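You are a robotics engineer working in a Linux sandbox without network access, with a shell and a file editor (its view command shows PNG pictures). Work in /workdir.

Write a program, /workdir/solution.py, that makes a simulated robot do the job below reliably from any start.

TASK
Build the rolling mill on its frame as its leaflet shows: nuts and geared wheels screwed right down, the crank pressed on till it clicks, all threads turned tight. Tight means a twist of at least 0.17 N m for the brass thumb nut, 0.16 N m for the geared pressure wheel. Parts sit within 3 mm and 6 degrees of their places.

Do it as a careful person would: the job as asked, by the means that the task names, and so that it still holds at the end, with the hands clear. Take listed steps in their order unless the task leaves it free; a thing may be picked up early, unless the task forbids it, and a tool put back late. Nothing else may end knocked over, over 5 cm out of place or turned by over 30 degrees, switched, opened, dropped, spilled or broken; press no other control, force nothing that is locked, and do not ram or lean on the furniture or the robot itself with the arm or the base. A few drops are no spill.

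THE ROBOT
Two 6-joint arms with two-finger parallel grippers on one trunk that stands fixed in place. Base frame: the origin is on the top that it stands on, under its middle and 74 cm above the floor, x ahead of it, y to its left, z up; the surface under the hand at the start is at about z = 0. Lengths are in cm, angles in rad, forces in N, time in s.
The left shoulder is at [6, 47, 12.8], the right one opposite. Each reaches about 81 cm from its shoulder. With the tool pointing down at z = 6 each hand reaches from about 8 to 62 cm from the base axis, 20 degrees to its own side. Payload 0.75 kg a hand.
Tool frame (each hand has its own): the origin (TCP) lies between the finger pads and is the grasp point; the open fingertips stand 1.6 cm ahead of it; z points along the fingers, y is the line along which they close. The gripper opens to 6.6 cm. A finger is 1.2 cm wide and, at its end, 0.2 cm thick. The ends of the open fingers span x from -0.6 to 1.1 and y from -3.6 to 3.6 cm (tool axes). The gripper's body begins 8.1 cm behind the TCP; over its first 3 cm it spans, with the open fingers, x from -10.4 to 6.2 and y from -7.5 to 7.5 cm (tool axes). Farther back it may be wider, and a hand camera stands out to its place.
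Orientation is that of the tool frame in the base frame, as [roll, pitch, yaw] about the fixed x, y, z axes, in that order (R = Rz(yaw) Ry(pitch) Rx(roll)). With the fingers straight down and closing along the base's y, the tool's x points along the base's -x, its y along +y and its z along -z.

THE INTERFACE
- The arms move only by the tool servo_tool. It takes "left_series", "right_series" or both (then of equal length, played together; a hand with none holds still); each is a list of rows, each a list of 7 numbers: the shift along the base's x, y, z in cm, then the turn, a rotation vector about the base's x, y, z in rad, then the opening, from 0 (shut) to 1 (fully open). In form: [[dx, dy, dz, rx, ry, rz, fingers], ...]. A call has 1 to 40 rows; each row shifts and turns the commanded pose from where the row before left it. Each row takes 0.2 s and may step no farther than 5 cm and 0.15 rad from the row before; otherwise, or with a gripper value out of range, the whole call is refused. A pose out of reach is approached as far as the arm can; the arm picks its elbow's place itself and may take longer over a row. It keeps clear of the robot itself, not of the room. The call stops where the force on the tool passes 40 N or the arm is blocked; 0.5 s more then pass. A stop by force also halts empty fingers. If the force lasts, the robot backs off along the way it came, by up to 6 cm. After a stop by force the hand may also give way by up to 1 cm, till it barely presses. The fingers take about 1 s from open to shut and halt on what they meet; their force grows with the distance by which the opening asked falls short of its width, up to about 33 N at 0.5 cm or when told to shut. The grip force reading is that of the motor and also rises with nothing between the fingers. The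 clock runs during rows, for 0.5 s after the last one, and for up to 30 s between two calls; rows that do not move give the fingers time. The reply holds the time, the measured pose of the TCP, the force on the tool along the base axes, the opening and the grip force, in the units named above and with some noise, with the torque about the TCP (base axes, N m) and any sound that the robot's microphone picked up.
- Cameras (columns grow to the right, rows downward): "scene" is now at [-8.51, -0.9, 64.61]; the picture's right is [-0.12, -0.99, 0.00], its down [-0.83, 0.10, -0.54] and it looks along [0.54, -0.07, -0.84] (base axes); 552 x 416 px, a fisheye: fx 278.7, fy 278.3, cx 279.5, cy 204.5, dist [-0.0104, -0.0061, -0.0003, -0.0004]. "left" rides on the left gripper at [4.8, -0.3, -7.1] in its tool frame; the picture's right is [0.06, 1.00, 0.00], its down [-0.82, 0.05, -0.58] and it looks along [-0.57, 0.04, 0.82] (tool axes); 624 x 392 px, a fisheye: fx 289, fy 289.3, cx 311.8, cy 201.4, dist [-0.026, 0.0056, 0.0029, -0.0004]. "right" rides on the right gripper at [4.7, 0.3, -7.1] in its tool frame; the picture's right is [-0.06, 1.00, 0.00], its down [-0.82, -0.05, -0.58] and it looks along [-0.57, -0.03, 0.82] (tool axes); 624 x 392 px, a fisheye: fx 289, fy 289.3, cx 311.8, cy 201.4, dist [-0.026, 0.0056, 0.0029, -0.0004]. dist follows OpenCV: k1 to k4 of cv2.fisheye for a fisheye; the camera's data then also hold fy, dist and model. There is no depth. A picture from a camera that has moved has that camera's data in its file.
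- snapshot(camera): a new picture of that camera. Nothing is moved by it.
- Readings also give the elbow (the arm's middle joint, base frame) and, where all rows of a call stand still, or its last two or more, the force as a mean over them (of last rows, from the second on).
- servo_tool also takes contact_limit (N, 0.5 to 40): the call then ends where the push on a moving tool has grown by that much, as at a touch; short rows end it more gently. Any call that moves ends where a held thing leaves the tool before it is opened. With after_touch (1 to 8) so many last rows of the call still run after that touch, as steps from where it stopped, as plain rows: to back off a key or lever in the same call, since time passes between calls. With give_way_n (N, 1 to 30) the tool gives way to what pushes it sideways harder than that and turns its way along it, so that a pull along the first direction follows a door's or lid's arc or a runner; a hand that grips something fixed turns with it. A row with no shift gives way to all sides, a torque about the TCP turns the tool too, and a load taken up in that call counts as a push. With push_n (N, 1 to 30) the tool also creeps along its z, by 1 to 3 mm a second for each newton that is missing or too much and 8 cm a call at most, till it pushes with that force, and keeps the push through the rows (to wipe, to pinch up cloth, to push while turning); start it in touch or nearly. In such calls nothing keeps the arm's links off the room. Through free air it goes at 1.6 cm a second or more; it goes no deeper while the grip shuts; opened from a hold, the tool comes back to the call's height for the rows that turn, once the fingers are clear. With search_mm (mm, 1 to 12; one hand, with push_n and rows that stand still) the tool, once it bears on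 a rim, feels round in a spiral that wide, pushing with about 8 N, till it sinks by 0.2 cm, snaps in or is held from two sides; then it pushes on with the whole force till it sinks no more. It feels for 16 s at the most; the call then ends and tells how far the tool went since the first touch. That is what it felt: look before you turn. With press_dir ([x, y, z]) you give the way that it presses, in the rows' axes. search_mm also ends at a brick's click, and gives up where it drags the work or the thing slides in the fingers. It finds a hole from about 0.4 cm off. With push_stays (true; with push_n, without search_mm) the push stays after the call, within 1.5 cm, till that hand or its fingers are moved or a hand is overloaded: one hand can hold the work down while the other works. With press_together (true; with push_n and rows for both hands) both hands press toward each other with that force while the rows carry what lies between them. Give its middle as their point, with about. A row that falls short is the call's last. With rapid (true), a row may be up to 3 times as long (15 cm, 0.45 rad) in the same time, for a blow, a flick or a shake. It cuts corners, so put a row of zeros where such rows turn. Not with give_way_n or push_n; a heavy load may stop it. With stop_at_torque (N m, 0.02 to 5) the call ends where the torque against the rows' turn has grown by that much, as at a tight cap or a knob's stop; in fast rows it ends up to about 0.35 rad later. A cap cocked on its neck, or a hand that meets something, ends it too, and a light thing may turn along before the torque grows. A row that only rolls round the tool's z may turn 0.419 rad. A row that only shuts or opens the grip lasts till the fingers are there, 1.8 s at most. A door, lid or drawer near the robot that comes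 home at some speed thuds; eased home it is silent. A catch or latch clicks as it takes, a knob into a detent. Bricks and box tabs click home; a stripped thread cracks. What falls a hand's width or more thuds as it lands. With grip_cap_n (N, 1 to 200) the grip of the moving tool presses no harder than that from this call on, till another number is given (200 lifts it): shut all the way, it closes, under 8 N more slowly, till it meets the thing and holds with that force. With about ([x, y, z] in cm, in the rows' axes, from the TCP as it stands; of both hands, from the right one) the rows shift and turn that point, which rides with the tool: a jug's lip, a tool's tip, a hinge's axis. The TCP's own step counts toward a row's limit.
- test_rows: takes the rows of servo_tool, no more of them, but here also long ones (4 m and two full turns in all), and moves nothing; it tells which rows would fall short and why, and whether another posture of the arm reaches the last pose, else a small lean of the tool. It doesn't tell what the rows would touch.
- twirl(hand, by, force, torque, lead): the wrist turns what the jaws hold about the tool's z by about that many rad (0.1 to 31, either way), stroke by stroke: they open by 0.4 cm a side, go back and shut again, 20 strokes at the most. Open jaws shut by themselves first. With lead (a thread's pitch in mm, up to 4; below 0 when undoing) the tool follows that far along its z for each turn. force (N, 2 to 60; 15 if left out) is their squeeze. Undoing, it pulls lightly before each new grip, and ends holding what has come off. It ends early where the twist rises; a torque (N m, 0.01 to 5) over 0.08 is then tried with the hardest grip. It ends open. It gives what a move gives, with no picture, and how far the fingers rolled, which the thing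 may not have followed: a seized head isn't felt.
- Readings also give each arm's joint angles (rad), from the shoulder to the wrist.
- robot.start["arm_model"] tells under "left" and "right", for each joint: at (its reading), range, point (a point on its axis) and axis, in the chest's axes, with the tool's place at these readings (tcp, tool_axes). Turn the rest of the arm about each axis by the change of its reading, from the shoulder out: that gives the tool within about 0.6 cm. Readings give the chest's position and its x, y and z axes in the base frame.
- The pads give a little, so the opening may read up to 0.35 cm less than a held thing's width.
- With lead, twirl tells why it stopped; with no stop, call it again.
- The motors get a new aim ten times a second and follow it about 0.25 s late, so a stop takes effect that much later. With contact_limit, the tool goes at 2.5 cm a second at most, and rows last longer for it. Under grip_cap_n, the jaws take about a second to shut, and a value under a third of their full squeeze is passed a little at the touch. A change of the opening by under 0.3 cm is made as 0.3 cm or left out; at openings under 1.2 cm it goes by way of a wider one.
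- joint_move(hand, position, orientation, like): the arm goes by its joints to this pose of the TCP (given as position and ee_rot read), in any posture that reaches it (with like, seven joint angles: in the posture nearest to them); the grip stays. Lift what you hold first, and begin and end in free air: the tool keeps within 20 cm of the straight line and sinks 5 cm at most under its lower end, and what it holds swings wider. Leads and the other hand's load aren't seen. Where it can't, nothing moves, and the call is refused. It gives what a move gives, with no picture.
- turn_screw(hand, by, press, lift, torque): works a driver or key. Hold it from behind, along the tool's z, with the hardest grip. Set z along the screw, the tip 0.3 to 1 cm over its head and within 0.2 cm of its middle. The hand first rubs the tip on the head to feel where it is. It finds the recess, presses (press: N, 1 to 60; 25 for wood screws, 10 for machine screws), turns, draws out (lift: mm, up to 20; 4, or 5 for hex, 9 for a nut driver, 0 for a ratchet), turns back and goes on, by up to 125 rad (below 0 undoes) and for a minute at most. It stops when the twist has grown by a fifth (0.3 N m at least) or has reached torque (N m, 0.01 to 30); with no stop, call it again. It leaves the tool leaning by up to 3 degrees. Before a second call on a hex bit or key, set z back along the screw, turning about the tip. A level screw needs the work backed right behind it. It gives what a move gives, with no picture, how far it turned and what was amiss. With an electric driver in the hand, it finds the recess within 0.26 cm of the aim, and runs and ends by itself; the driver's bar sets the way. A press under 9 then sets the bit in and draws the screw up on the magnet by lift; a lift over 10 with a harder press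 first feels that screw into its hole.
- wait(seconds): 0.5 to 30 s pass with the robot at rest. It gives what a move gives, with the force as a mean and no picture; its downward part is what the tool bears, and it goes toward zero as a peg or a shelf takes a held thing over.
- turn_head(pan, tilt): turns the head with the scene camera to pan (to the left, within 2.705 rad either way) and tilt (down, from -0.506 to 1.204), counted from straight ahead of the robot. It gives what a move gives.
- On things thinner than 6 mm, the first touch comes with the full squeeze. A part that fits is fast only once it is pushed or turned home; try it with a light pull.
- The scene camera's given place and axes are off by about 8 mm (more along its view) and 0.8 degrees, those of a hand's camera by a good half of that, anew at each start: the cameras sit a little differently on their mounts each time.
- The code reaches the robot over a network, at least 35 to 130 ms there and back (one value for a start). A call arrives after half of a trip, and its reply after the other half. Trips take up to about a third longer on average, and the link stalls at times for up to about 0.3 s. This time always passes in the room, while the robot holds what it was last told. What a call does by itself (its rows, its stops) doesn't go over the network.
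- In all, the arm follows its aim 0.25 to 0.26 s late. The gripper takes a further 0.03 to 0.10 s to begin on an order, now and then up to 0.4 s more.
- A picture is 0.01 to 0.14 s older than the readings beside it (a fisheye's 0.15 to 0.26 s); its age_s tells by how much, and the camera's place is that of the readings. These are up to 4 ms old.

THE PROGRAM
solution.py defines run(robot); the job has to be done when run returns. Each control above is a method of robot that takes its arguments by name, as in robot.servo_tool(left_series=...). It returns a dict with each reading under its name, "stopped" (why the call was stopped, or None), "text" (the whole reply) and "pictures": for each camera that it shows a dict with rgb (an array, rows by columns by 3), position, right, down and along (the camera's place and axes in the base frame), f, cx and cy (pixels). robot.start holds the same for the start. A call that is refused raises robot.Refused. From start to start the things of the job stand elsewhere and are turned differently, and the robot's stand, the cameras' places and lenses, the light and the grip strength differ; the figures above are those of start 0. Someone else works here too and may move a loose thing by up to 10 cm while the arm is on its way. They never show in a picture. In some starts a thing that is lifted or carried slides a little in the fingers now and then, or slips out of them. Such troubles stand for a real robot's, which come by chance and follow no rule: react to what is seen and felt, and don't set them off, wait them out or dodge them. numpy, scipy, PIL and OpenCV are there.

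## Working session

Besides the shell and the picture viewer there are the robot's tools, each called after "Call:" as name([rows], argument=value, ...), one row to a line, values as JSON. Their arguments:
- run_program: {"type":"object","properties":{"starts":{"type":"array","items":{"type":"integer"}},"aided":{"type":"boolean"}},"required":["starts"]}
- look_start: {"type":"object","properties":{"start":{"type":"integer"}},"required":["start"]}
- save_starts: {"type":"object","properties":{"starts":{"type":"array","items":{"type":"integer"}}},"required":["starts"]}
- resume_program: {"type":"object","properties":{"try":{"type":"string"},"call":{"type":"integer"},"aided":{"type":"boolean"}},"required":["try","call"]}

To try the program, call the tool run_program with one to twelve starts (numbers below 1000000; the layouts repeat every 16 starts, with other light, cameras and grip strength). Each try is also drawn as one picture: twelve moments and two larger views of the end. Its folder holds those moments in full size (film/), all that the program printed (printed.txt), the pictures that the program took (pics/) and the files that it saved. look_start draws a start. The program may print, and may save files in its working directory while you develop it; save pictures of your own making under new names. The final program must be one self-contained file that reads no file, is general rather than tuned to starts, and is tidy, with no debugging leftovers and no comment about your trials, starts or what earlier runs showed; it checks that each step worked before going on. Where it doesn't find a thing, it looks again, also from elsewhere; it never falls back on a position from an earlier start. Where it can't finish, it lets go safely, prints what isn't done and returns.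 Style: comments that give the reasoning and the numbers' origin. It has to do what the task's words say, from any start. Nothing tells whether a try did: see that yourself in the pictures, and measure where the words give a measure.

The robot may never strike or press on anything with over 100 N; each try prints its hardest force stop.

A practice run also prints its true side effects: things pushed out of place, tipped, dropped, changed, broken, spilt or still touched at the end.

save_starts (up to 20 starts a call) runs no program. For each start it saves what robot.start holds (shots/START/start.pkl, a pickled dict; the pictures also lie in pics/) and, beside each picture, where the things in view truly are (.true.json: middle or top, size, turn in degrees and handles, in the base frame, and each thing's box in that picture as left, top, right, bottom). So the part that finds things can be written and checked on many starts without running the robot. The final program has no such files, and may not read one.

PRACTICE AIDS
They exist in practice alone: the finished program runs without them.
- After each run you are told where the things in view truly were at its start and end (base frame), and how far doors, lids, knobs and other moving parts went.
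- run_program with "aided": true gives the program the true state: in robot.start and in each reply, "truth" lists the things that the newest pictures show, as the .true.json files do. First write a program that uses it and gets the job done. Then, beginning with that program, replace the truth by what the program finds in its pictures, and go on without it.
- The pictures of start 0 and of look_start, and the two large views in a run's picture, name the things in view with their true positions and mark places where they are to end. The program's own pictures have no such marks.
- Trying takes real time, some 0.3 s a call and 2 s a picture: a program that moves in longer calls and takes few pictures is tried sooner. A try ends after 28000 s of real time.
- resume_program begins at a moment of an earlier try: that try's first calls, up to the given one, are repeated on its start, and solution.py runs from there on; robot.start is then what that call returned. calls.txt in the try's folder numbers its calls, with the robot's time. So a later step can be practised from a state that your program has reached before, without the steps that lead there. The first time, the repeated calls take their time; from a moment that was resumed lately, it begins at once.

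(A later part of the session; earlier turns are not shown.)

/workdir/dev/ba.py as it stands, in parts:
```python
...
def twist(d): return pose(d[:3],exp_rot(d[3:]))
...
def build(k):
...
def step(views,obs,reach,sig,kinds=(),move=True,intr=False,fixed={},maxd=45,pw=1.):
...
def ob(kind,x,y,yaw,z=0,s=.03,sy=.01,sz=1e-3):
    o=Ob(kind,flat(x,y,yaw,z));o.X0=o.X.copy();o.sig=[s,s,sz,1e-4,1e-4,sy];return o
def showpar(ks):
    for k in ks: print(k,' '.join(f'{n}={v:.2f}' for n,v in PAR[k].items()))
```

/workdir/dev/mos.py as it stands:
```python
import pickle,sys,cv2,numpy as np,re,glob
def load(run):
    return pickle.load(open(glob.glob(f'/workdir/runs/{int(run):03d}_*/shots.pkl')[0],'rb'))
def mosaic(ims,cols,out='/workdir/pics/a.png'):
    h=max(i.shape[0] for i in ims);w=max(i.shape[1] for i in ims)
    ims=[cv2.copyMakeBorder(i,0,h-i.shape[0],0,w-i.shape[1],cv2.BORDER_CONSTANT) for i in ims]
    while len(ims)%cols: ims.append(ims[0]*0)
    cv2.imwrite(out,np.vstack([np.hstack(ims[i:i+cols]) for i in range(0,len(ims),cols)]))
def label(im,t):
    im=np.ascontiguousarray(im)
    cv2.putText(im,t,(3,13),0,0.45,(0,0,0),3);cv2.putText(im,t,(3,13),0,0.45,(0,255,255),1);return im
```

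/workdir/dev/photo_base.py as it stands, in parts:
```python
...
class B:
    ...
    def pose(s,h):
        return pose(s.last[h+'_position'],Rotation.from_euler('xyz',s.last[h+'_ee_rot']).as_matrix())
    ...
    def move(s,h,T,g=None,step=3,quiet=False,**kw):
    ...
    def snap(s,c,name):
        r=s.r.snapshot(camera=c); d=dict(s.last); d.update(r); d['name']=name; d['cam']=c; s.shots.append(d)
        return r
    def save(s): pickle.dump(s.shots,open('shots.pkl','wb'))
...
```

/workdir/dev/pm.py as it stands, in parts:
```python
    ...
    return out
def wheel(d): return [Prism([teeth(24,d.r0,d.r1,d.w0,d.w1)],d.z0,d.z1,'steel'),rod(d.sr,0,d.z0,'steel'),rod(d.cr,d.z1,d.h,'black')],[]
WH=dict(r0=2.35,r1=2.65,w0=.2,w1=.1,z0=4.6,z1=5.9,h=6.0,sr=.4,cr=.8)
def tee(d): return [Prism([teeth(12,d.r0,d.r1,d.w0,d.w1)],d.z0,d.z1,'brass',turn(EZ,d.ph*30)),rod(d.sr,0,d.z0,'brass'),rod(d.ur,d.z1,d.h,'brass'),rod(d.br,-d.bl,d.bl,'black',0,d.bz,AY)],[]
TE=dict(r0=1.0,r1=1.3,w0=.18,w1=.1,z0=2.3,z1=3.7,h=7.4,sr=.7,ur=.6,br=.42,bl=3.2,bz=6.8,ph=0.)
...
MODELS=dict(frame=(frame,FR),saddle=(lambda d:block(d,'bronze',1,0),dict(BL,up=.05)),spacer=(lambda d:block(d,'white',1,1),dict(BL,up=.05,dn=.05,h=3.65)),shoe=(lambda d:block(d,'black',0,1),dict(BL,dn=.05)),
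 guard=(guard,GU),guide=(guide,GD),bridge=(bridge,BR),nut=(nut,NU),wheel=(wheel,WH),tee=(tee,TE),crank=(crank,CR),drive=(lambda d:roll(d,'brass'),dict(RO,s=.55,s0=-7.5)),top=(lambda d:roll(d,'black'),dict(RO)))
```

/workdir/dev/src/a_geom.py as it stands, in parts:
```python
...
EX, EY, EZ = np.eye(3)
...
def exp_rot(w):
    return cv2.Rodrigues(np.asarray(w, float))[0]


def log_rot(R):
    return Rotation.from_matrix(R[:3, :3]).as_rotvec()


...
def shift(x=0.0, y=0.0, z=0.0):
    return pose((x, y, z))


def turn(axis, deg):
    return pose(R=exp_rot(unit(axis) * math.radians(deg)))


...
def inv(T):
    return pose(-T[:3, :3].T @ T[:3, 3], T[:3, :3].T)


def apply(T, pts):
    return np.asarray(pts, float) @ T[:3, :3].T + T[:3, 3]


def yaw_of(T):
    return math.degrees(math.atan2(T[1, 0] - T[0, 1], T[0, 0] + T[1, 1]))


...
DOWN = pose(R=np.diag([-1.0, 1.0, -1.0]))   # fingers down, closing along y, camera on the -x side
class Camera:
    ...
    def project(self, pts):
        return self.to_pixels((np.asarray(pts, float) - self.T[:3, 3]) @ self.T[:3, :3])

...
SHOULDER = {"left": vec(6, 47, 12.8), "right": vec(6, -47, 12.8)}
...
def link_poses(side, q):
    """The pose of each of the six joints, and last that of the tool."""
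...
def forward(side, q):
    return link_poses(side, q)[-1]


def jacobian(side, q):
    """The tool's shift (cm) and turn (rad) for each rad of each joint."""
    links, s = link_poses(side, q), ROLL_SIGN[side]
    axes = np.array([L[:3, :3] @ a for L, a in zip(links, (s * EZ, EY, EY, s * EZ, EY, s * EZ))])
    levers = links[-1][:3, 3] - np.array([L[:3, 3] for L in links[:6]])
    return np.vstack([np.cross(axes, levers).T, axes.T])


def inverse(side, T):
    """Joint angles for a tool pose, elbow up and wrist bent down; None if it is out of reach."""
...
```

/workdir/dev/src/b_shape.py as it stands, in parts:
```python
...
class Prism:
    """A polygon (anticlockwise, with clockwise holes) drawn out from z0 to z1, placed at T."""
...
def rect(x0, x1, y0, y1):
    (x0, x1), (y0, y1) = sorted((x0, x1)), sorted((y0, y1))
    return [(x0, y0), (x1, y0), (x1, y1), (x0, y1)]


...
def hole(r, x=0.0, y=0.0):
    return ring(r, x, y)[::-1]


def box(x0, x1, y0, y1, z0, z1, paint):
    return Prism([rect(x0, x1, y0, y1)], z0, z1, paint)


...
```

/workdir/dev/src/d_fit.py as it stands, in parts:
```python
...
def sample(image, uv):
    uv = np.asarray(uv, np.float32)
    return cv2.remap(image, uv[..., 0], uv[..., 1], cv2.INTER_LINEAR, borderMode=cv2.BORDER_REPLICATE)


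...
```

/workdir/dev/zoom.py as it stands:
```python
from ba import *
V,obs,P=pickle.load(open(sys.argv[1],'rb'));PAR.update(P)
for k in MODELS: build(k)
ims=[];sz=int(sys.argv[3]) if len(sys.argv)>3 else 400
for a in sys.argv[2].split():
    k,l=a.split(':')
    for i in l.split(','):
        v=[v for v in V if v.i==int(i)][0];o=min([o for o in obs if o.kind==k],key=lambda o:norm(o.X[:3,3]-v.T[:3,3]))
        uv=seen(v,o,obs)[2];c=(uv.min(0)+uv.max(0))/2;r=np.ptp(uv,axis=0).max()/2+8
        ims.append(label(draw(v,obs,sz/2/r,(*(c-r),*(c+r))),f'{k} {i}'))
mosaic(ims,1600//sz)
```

View /workdir/pics/a.png

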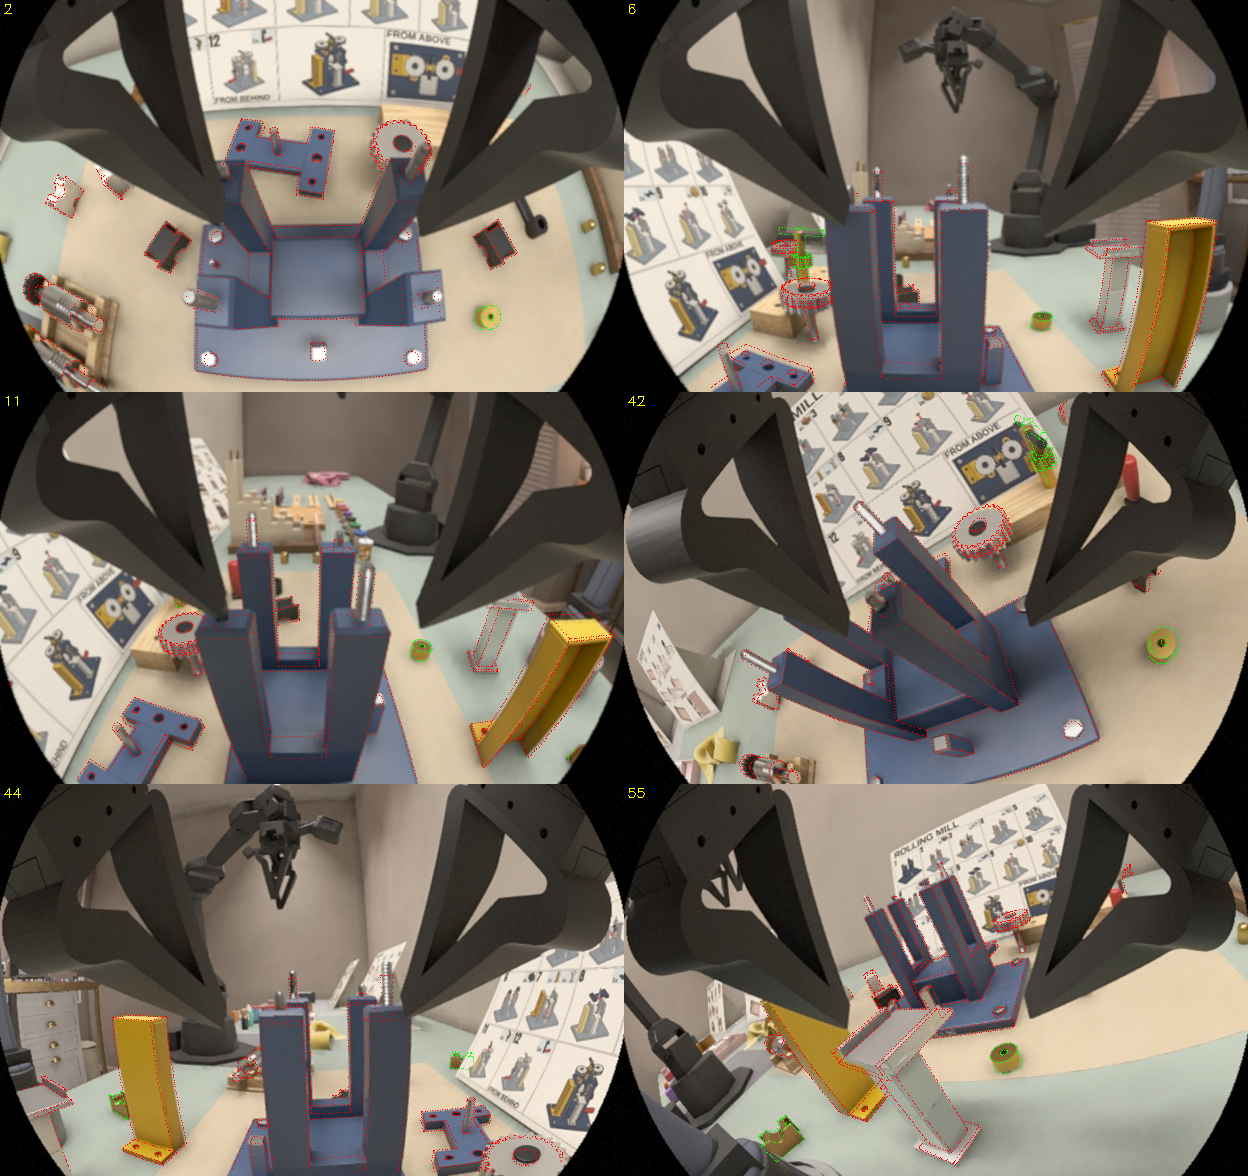

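```bash
cd /workdir/dev && rm ../pics/a.png; python3 - <<'E'
from ba import *
from d_fit import sample
V,obs,P=pickle.load(open('ba5b.pkl','rb'))
def count(vi,o,r,z,ax=None):
    v=[v for v in V if v.i==vi][0];a=np.arange(360)*np.pi/180
    for rr in r:
        pts=np.column_stack([rr*np.cos(a),rr*np.sin(a),0*a+z])
        s=sample(v.soft,v.project(apply(o.X,pts))[None])[0];F=np.fft.rfft(s,axis=0);k=abs(F[6:40]).sum(1).argmax()+6;print(o.kind,rr,k,abs(F[k]).round(),np.degrees(-np.angle(F[k]))/k,s.mean(0))
count(51,obs[14],(2.1,2.2,2.3,2.4,2.5,2.6,2.7),5.85);count(40,obs[13],(2.45,),5.85);count(48,obs[8],(1.15,),3.5)
E
python3 zoom.py ba5b.pkl "tee:50,48 wheel:47,44 crank:52,53 guide:55,56 drive:26,33 nut:62 top:27"
```

```text
wheel 2.1 6 [163. 194. 178.] [-13.94 -14.6  -14.85] [213.78 203.76 195.32]
wheel 2.2 6 [227. 252. 244.] [-11.1  -12.5  -12.55] [214.02 204.09 195.58]
wheel 2.3 6 [241. 230. 243.] [-10.47 -10.87 -11.19] [214.29 204.33 195.97]
wheel 2.4 6 [269. 254. 270.] [-7.64 -8.19 -8.59] [214.32 204.65 196.34]
wheel 2.5 22 [3036. 2675. 2818.] [-7.34 -7.35 -7.34] [201.86 193.91 185.09]
wheel 2.6 22 [9138. 8314. 8664.] [-7.35 -7.35 -7.35] [171.48 166.57 156.65]
wheel 2.7 22 [9920. 8927. 9352.] [-7.39 -7.4  -7.39] [154.86 152.6  141.61]
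wheel 2.45 22 [ 848. 1143. 1554.] [5.6  5.61 5.62] [243.62 237.51 230.6 ]
tee 1.15 8 [4400. 4188. 2700.] [0.7  0.91 1.07] [164.53 140.45  79.06]
```

View /workdir/pics/a.png

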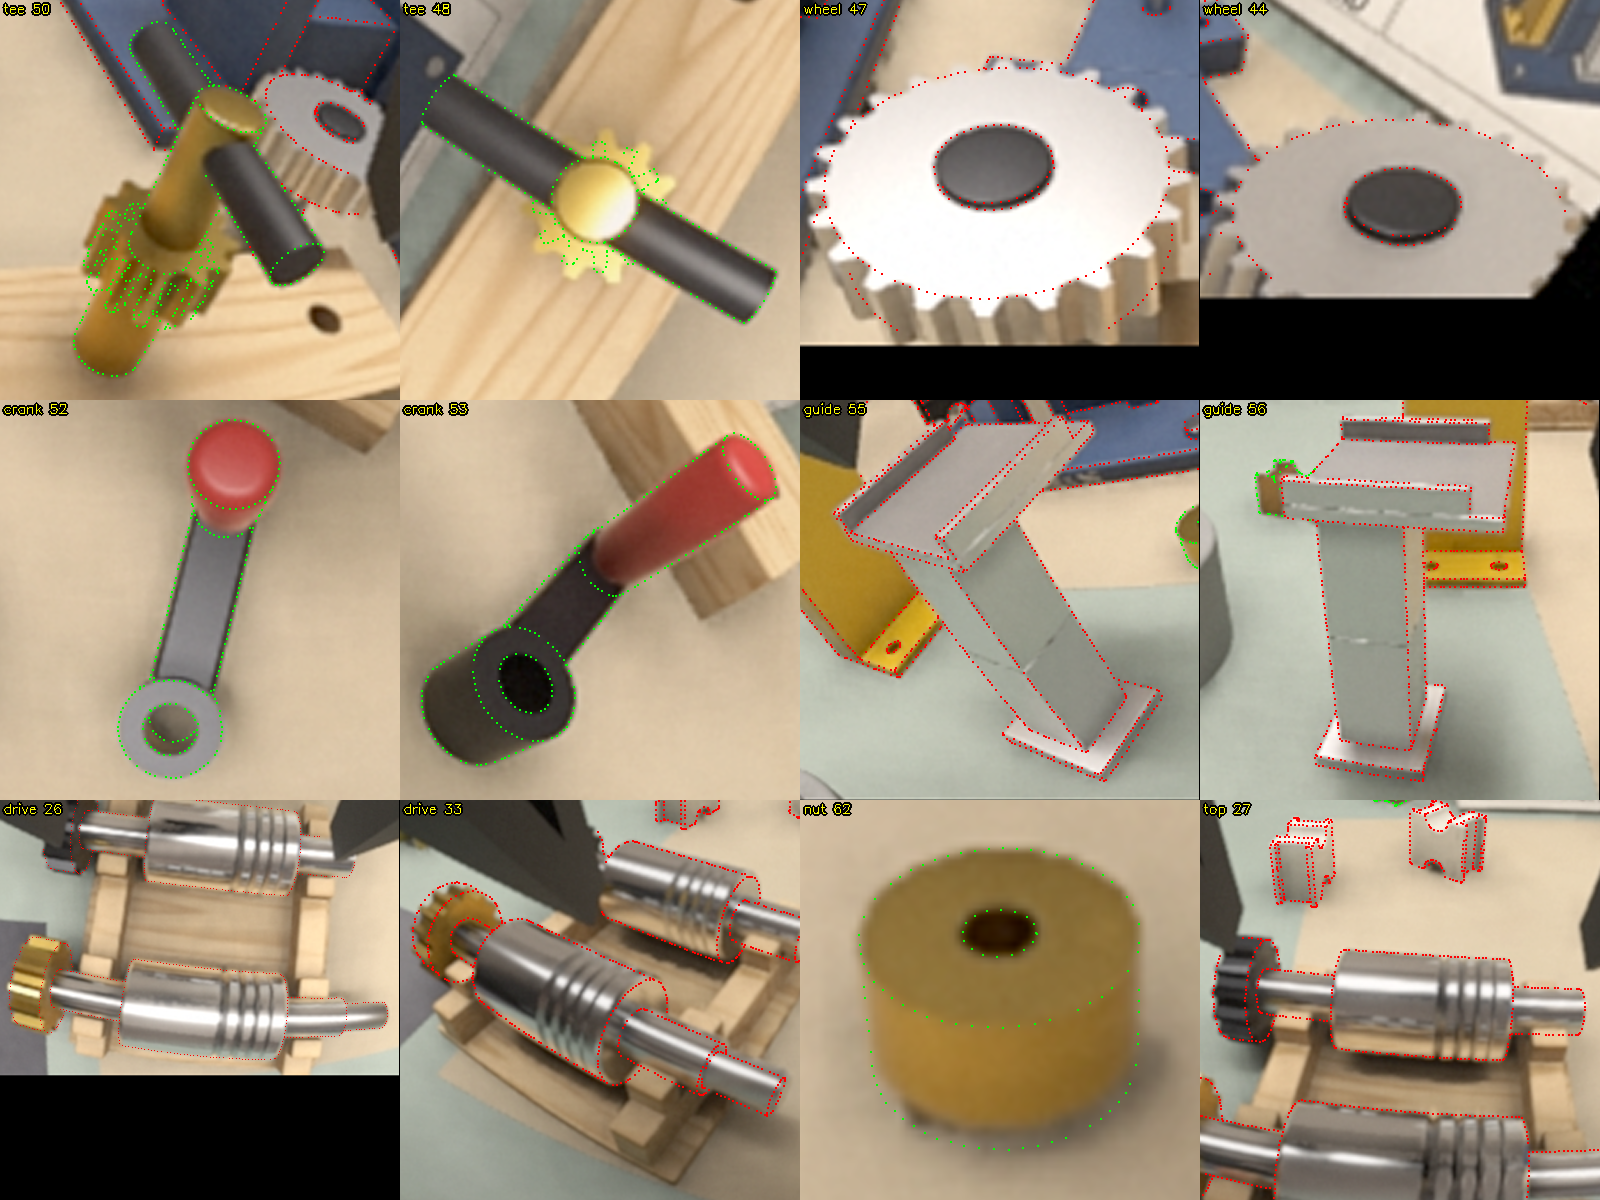

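```bash
cd /workdir/dev && sed -i 's/teeth(24/teeth(22/; s/teeth(12/teeth(10/' pm.py && cat >> pm.py <<'E'
def cradle(d):  # origin midway between the two barrels
    P=[box(-d.x,d.x,-d.y,d.y,0,d.t,'wood')]
    for s in(1,-1):
        P+=[box(-d.rx,d.rx,s*d.y0,s*d.y1,d.t,d.rz,'wood')]
        for c in(3.3,-3.3):
            for u in(1,-1): P.append(box(c+u*d.p0,c+u*d.p1,s*d.y0,s*d.y1,d.rz,d.pz,'wood'))
    return P,[]
def holder(d): return [Prism([rect(-d.x,d.x,-d.y,d.y),hole(d.r,0,d.hy),hole(d.r,0,-d.hy)],0,d.h,'wood')],[]
MODELS.update(cradle=(cradle,dict(x=6,y=4.8,t=.4,rx=5.4,y0=3.6,y1=4.6,rz=1.95,p0=.9,p1=1.8,pz=3.)),holder=(holder,dict(x=2.5,y=10,r=.55,hy=7.5,h=2.75)))
E
cat > t5.py <<'E'
from ba import *
V,obs,P=pickle.load(open('ba5b.pkl','rb'));PAR.update(P)
PAR['wheel'].update(r0=2.52,r1=2.82,w0=.2,w1=.1);PAR['tee'].update(r0=1.15,r1=1.5,w0=.2,w1=.1,ph=0,z1=3.7);PAR['nut']['z0']=.2
for i,a in((14,-7.35),(13,5.6)): obs[i].X=obs[i].X@turn(EZ,a)
obs+=[ob('cradle',23.58,29.5,-8,s=.1),ob('holder',47.4,-13.78,-2,s=.1,sy=.1)]
for k in MODELS: build(k)
ks=list(MODELS)
for reach,sig in[(10,4)]*8: step(V,obs,reach,sig,['cradle','holder','tee','wheel'],maxd=30)
for reach,sig in[(6,2)]*4+[(4,1.3)]*5+[(3,1)]*4: step(V,obs,reach,sig,ks,intr=True,fixed=dict(guard=['e']),maxd=35)
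showpar(['wheel','tee','nut','cradle','holder','crank'])
print([(round(yaw_of(o.X),1),o.X[:3,3]) for o in obs[13:15]+obs[-2:]])
pickle.dump((V,obs,PAR),open('ba5c.pkl','wb'))
E
python3 t5.py
cat > t6.py <<'E'
from ba import *
from scipy.optimize import least_squares
V,obs,P=pickle.load(open('ba5c.pkl','rb'))
def grav(side,q):
    L=link_poses(side,q);J=jacobian(side,q);tau=np.zeros(6)
    for i,m,c in((1,0.8,(0.5,0,20.7)),(2,.32,(0,0,10.6)),(3,.41,(0,0,-4.9)),(4,.12,(0,0,4.7)),(5,.75,(-.8,0,10.5))):
        p=apply(L[i],c)
        for j in range(i+1): tau[j]+=J[3:,j]@np.cross((p-L[j][:3,3])/100,[0,0,-9.81*m])
    return tau
for side in('left','right'):
    W=[v for v in V if v.side==side and v.rms[2]>1000 and v.rms[1]>.55]
    Q=[np.delete(v.s[side+'_joint angles'],2) for v in W]
    Ms=[inv(forward(side,q))@v.T0 for q,v in zip(Q,W)]
    M=pose(np.mean([m[:3,3] for m in Ms],0),Rotation.from_matrix([m[:3,:3] for m in Ms]).mean().as_matrix());print(side,len(W),M[:3,3].round(3).tolist(),log_rot(M).round(4).tolist(),np.std([m[:3,3] for m in Ms],0))
    Q=[inverse(side,v.T0@inv(M)) for v in W];G=[grav(side,q) for q in Q];print(np.mean(G,0),np.std(G,0))
    for mode in range(4):
        def res(x,show=False):
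            r=[]
            for q,g,v in zip(Q,G,W):
                T=forward(side,q+x[:6]+(mode>0)*x[6:12]*g)@M@twist(x[12:18])
                if mode>1: T=pose(SHOULDER[side])@twist(x[18:24])@pose(-SHOULDER[side])@T
                if mode>2: T=forward(side,q+x[:6]+x[6:12]*g+x[18:24]*q)@M@twist(x[12:18])
                r.append(np.r_[T[:3,3]-v.T[:3,3],np.degrees(log_rot(T@inv(v.T)))])
            r=np.array(r)
            if show: return r
            return np.r_[(r/[.05,.05,.05,.15,.15,.15]).ravel(),x/np.r_[[.05]*6,[.05]*6,[.4]*3,[.01]*3,([.5]*3+[.02]*3 if mode<3 else [.02]*6)]]
        x=least_squares(res,np.zeros(24),loss='soft_l1').x
        print(mode,res(x,1).std(0),'off',np.degrees(x[:6]),'flex',np.degrees(x[6:12]),'cam',x[12:15],np.degrees(x[15:18]),x[18:21],np.degrees(x[21:]))
        if mode==1:
            D=np.degrees([inverse(side,v.T@inv(M@twist(x[12:18])))-(q+x[:6]+x[6:12]*g) for q,g,v in zip(Q,G,W)]);print(D.std(0));print(D.T.round(1)[:,:24])
E
python3 t6.py
```

```text
wheel r0=2.53 r1=2.83 w0=0.24 w1=0.11 z0=4.45 z1=5.83 h=5.98 sr=0.48 cr=0.88
tee r0=1.22 r1=1.52 w0=0.18 w1=0.12 z0=2.77 z1=4.18 h=7.34 sr=0.83 ur=0.69 br=0.52 bl=3.19 bz=6.59 ph=-0.09
nut r=1.13 hr=0.30 z0=0.26 h=1.34
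cradle x=6.02 y=4.73 t=0.50 rx=5.27 y0=3.62 y1=4.79 rz=1.93 p0=0.90 p1=1.62 pz=2.84
holder x=2.68 y=9.46 r=0.55 hy=6.99 h=2.72
crank r=1.18 hr=0.62 h=1.96 e=6.50 w=0.79 a0=0.11 a1=0.62 kr=0.85 kz=5.56 L=5.67
[(-167.7, array([42.82, -4.56, -0.  ])), (81.9, array([ 55.08, -23.83,   0.  ])), (-8.2, array([23.54, 29.5 , -0.  ])), (-2.5, array([ 47.4 , -13.77,  -0.  ]))]
left 28 [4.74, -0.264, -7.122] [-0.4905, -0.4618, 1.46] [0.04 0.04 0.03]
[ 0.    5.13  3.69 -0.1   0.04  0.  ] [0.   2.03 0.27 0.26 0.2  0.02]
0 [0.06 0.05 0.03 0.1  0.09 0.05] off [ 0.65  0.1   0.03 -1.46 -0.46 -0.43] flex [ 0.  0.  0.  0. -0. -0.] cam [ 0.28 -0.46  0.32] [0.11 0.22 0.12] [0. 0. 0.] [0. 0. 0.]
1 [0.06 0.05 0.03 0.09 0.09 0.05] off [ 0.65  0.13  0.26 -1.45 -0.45 -0.44] flex [ 0.   -0.   -0.06  0.02  0.08  0.52] cam [ 0.28 -0.46  0.32] [0.1  0.22 0.12] [0. 0. 0.] [0. 0. 0.]
[0.14 0.2  0.3  0.18 0.22 0.22]
[[-0.  -0.   0.1  0.2  0.1  0.1 -0.1  0.  -0.   0.  -0.   0.1  0.1  0.  -0.1  0.1  0.1  0.1  0.1  0.3  0.4  0.4 -0.1 -0.1]
 [ 0.2  0.1  0.1  0.1 -0.1  0.   0.2  0.7  0.2  0.  -0.3 -0.1 -0.3 -0.3 -0.3  0.1 -0.1 -0.1 -0.1  0.1 -0.  -0.1 -0.   0.1]
 [-0.3 -0.1  0.  -0.1  0.1 -0.  -0.4 -1.2 -0.3  0.   0.4  0.1  0.4  0.3  0.3 -0.1  0.1  0.1  0.  -0.   0.   0.  -0.  -0.2]
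 [-0.  -0.1 -0.4 -0.6  0.  -0.1  0.1  0.2 -0.  -0.   0.  -0.  -0.2 -0.   0.2  0.  -0.3 -0.   0.1 -0.1 -0.3 -0.1  0.2  0. ]
 [ 0.1  0.1 -0.2  0.  -0.2 -0.1  0.2  0.7  0.1 -0.1 -0.2  0.2 -0.4 -0.2 -0.2  0.2 -0.  -0.1  0.1  0.2  0.   0.1  0.1  0.1]
 [ 0.  -0.1  0.3  0.6 -0.1  0.1 -0.1  0.2  0.1 -0.   0.1  0.   0.2  0.  -0.2 -0.1  0.3  0.1  0.1  0.3  0.6  0.4 -0.1 -0.1]]
2 [0.02 0.02 0.02 0.05 0.05 0.04] off [ 0.31 -0.17  0.25 -1.44 -0.46 -0.7 ] flex [ 0.   -0.   -0.02 -0.06 -0.04  0.25] cam [ 0.31 -0.45  0.32] [0.06 0.14 0.08] [-0.14 -0.19  0.05] [ 0.23  0.12 -0.05]
3 [0.05 0.05 0.03 0.09 0.1  0.07] off [ 0.74 -0.41  0.81 -1.45 -0.42 -0.44] flex [-0.    0.12 -0.18 -0.25  0.05  0.56] cam [ 0.28 -0.45  0.3 ] [0.11 0.22 0.12] [-0.   -0.01 -0.  ] [-0.11 -0.06  0.01]
right 21 [4.745, 0.291, -7.175] [-0.4693, -0.4997, 1.576] [0.03 0.02 0.04]
[ 0.    6.55  3.82 -0.11  0.08  0.  ] [0.   1.65 0.29 0.29 0.21 0.02]
0 [0.05 0.09 0.05 0.16 0.16 0.1 ] off [-0.58  0.23 -0.25  1.13  0.81 -0.07] flex [-0.  0.  0. -0. -0. -0.] cam [ 0.11  0.02 -0.58] [ 0.06 -0.04 -0.05] [0. 0. 0.] [0. 0. 0.]
1 [0.05 0.09 0.05 0.16 0.16 0.1 ] off [-0.59  0.02 -0.03  1.1   0.79 -0.08] flex [ 0.    0.03 -0.05 -0.23  0.08  0.33] cam [ 0.11  0.01 -0.58] [ 0.09 -0.04 -0.06] [0. 0. 0.] [0. 0. 0.]
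[0.15 0.22 0.3  0.39 0.31 0.39]
[[ 0.1 -0.2  0.  -0.1 -0.2 -0.1  0.1  0.  -0.2  0.1  0.   0.1 -0.2 -0.1 -0.5 -0.3 -0.  -0.1 -0.3 -0.  -0.1]
 [-0.   0.   0.   0.1  0.1 -0.4  0.1  0.4  0.1  0.3  0.1  0.2 -0.  -0.2 -0.3 -0.   0.2 -0.3 -0.2 -0.4  0.2]
 [ 0.1  0.  -0.1 -0.   0.1  0.5 -0.1 -0.6 -0.1 -0.5 -0.2 -0.3  0.1  0.2  0.3  0.2 -0.3  0.2  0.3  0.6 -0.2]
 [-0.2  0.6 -0.2 -0.   0.3  0.1 -0.   0.   0.2 -0.   0.  -0.3 -0.1  0.   0.4  1.1 -0.4  0.2  1.1  0.   0.6]
 [-0.2 -0.   0.2  0.3  0.1 -0.4  0.   0.4 -0.4  0.3 -0.   0.1 -0.5  0.1 -0.7  0.1  0.5  0.1  0.  -0.3  0.1]
 [ 0.2 -0.5  0.1  0.1 -0.3 -0.   0.1  0.  -0.   0.1 -0.   0.   0.  -0.3 -0.4 -1.1  0.3 -0.2 -1.2 -0.1 -0.6]]
2 [0.03 0.02 0.02 0.06 0.06 0.05] off [-0.22 -0.2  -0.29  0.93  0.8   0.24] flex [ 0.   -0.01  0.05 -0.08 -0.07  0.06] cam [ 0.15 -0.03 -0.53] [ 0.07 -0.14 -0.12] [ 0.25 -0.1  -0.04] [-0.06  0.34 -0.03]
3 [0.04 0.07 0.05 0.15 0.16 0.1 ] off [-0.44  0.47 -1.45  1.09  0.72 -0.06] flex [-0.   -0.08  0.17 -0.36  0.03  0.28] cam [ 0.11 -0.01 -0.56] [ 0.09 -0.04 -0.05] [-0.    0.02  0.01] [-0.12  0.13 -0.02]
```

```bash
cd /workdir && cat dev/src/a_geom.py dev/photo_base.py > solution.py; cat >> solution.py <<'E'
def run(robot):
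    b=B(robot);log=[];t0=time.time();c0=time.process_time()
    h='left'
    def sv(rows,tag,**kw):
        rows=[list(map(float,r)) for r in rows]
        for r in rows: b.cmd[h]=pose(b.cmd[h][:3,3]+r[:3],exp_rot(r[3:6])@b.cmd[h][:3,:3])
        b.last=robot.servo_tool(left_series=rows,**kw);log.append((tag,b.cmd[h].copy(),b.last,time.time()-t0));return b.last
    def tx(r): print('\n'.join(l for l in r['text'].split('\n') if not l.startswith(('right','chest','head','left_elbow'))))
    print(robot.test_rows(left_series=[[1,0,0,0,0,0,1],[60,0,0,0,0,0,1]]))
    b.move('right',shift(25,-35,32)@DOWN)
    b.move('left',shift(32,8,21)@DOWN)
    for i in range(3): sv([[0]*6+[1]],'rest')
    for ax in (2,0,1):
        for s in [1]*5+[-1]*10+[1]*5:
            d=np.zeros(7);d[6]=1;d[ax]=0.2*s;sv([d],f'step{ax}')
    for s in [1]*4+[-1]*8+[1]*4: sv([[0,0,0,0,0,.01*s,1]],'yaw')
    for s in (1,-1):
        sv([[0,0,3*s,0,0,0,1]],'big')
        for i in range(3): sv([[0]*6+[1]],'rest')
        b.last=robot.wait(seconds=5);log.append(('wait',b.cmd[h].copy(),b.last,time.time()-t0))
    print('real',time.time()-t0,b.last['time_s'],len(log))
    b.move('left',shift(48,40,21)@DOWN)
    b.move('left',shift(48,42,5)@DOWN)
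    for g in (1,.8,.6,.45,.3,.15,0):
        r=sv([[0]*6+[g]],'grip');print(g,r['left_gripper_width'],r['left_finger_force'],r['time_s']);b.snap('left',f'grip{g}')
    tx(sv([[0,0,-.3,0,0,0,0]]*20,'touch',contact_limit=4))
    tx(sv([[0]*7],'rest'))
    print(robot.test_rows(left_series=[[0,0,0,0,0,0,1]]))
    tx(sv([[0,0,1,0,0,0,0]]*2,'up'))
    tx(sv([[0]*7]*10,'push',push_n=5))
    tx(sv([[0]*7],'rest'))
    tx(sv([[0,0,1,0,0,0,0]]*2,'up'))
    for i in range(12): sv([[0,0,-.4,0,0,0,0]],'press')
    b.snap('left','pressed')
    sv([[0,0,1,0,0,0,0]]*4,'up')
    tx(sv([[0]*7]*5,'search',push_n=6,search_mm=3))
    tx(sv([[0]*7],'rest'))
    tx(sv([[0,0,1,0,0,0,0]]*3,'up'))
    print('real',time.time()-t0,b.last['time_s'],len(log))
    b.save();pickle.dump(log,open('log.pkl','wb'))
E
```

```text
(no output)
```

Call:
run_program(starts=[0])

```text
start 0: the program ran to its end; ended at 137 s after 132 calls; force stops 1, the hardest at 42 N; side effects: none; picture: runs/006_start0/film.png
truly, at the start (base frame, cm): bronze bearing saddle middle [6.3, 12.7, 1.2], turned -110.0 degrees; bronze bearing saddle middle [56.0, 28.7, 1.2], turned -128.0 degrees; long drive roll middle [20.3, 29.7, 2.8], turned -8.0 degrees; white bearing spacer middle [40.0, 34.7, 1.8], turned 79.0 degrees; white bearing spacer middle [42.7, 26.2, 1.8], turned 136.0 degrees; short top roll middle [27.0, 29.8, 2.8], turned -8.0 degrees; black bearing shoe middle [34.4, -15.0, 1.2], turned 113.0 degrees; black bearing shoe middle [35.0, 17.3, 1.2], turned -120.0 degrees; mill bridge middle [45.2, 6.8, 2.4], turned 79.0 degrees; pinion tee handle middle [47.4, -13.8, 6.5], turned 88.0 degrees; gear guard middle [14.4, 6.4, 6.7], turned 83.0 degrees; feed guide middle [11.7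, -4.5, 4.8], turned -103.0 degrees; brass thumb nut middle [27.3, -13.1, 0.7], turned -122.0 degrees; geared pressure wheel middle [42.8, -4.5, 3.0], turned -173.0 degrees; brass thumb nut middle [18.5, -6.8, 0.7], turned 69.0 degrees; geared pressure wheel middle [55.1, -23.8, 3.0], turned 93.0 degrees
truly, at the end (base frame, cm): bronze bearing saddle middle [6.3, 12.7, 1.2], turned -110.0 degrees; bronze bearing saddle middle [56.0, 28.7, 1.2], turned -128.0 degrees; long drive roll middle [20.3, 29.7, 2.8], turned -8.0 degrees; white bearing spacer middle [40.0, 34.7, 1.8], turned 79.0 degrees; white bearing spacer middle [42.7, 26.2, 1.8], turned 136.0 degrees; short top roll middle [27.0, 29.8, 2.8], turned -8.0 degrees; black bearing shoe middle [34.4, -15.0, 1.2], turned 113.0 degrees; black bearing shoe middle [35.0, 17.3, 1.2], turned -120.0 degrees; mill bridge middle [45.2, 6.8, 2.4], turned 79.0 degrees; pinion tee handle middle [47.4, -13.8, 6.5], turned 88.0 degrees; gear guard middle [14.4, 6.4, 6.7], turned 83.0 degrees; feed guide middle [11.7, -4.5, 4.8], turned -103.0 degrees; brass thumb nut middle [27.3, -13.1, 0.7], turned -122.0 degrees; geared pressure wheel middle [42.8, -4.5, 3.0], turned -173.0 degrees; brass thumb nut middle [18.5, -6.8, 0.7], turned 69.0 degrees; geared pressure wheel middle [55.1, -23.8, 3.0], turned 93.0 degrees
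0
left_finger_force: 26.0
left_joint angles: [0.115, 0.372, 0.0, 1.756, 0.017, 1.03, 0.103]
left joints allow a turn about the tool's z of: [3.142, -2.967]
time_s: 103.2
left_position: [48.07, 41.87, 1.64]
left_ee_rot: [-3.126, 0.018, 3.14]
left_force: [-2.4, 0.7, 10.3]
left_mean force: [-0.1, 0.13, 1.67]
left_wrist_torque: [-0.01, 0.22, 0.0]
left_gripper_width: 0.0
left_finger_force: 25.5
left_joint angles: [0.115, 0.394, 0.0, 1.765, 0.017, 0.965, 0.103]
left joints allow a turn about the tool's z of: [3.142, -2.967]
time_s: 103.9
left_position: [48.06, 41.87, 1.64]
left_ee_rot: [-3.126, 0.018, 3.14]
left_force: [-2.1, 0.3, 11.5]
left_mean force: [-2.16, 0.02, 10.51]
left_wrist_torque: [0.04, 0.27, -0.02]
left_gripper_width: 0.0
left_finger_force: 26.0
left_joint angles: [0.115, 0.394, 0.0, 1.765, 0.017, 0.965, 0.103]
left joints allow a turn about the tool's z of: [3.142, -2.967]
time_s: 104.9
left_position: [47.33, 41.94, 1.88]
left_ee_rot: [-3.129, -0.017, 3.14]
left_force: [0.0, -0.3, -3.4]
left_wrist_torque: [0.01, -0.06, 0.0]
left_gripper_width: 0.0
left_finger_force: 25.5
left_joint angles: [0.115, 0.389, 0.0, 1.763, 0.017, 1.007, 0.103]
left joints allow a turn about the tool's z of: [3.142, -2.967]
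time_s: 135.3
left_position: [48.48, 41.83, 1.65]
left_ee_rot: [-3.124, 0.03, 3.133]
left_force: [-7.4, 1.3, 8.0]
left_mean force: [-0.33, 0.74, 6.99]
left_wrist_torque: [0.0, 0.08, 0.05]
left_gripper_width: 0.0
left_finger_force: 0.1
left_joint angles: [0.115, 0.398, 0.0, 1.756, 0.017, 0.956, 0.094]
left joints allow a turn about the tool's z of: [3.142, -2.967]
the left tool went since the first touch: [0.01, -0.02, -0.01]
stops so far: 1, the hardest at 42 N
time_s: 136.0
left_position: [48.49, 41.83, 1.65]
left_ee_rot: [-3.124, 0.03, 3.133]
left_force: [-7.8, 2.3, 8.2]
left_mean force: [-7.77, 1.6, 8.14]
left_wrist_torque: [-0.01, 0.02, 0.06]
left_gripper_width: 0.0
left_finger_force: 0.0
left_joint angles: [0.115, 0.4, 0.0, 1.756, 0.017, 0.958, 0.094]
left joints allow a turn about the tool's z of: [3.142, -2.967]
stops so far: 1, the hardest at 42 N
time_s: 137.2
left_position: [48.15, 41.81, 3.06]
left_ee_rot: [-3.126, 0.002, -3.142]
left_force: [-1.2, 0.1, -2.3]
left_wrist_torque: [-0.01, -0.05, -0.07]
left_gripper_width: 0.0
left_finger_force: 0.1
left_joint angles: [0.115, 0.38, 0.0, 1.73, 0.017, 1.03, 0.106]
left joints allow a turn about the tool's z of: [3.142, -2.967]
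stops so far: 1, the hardest at 42 N
real 173.90916991233826 137.2 118
```

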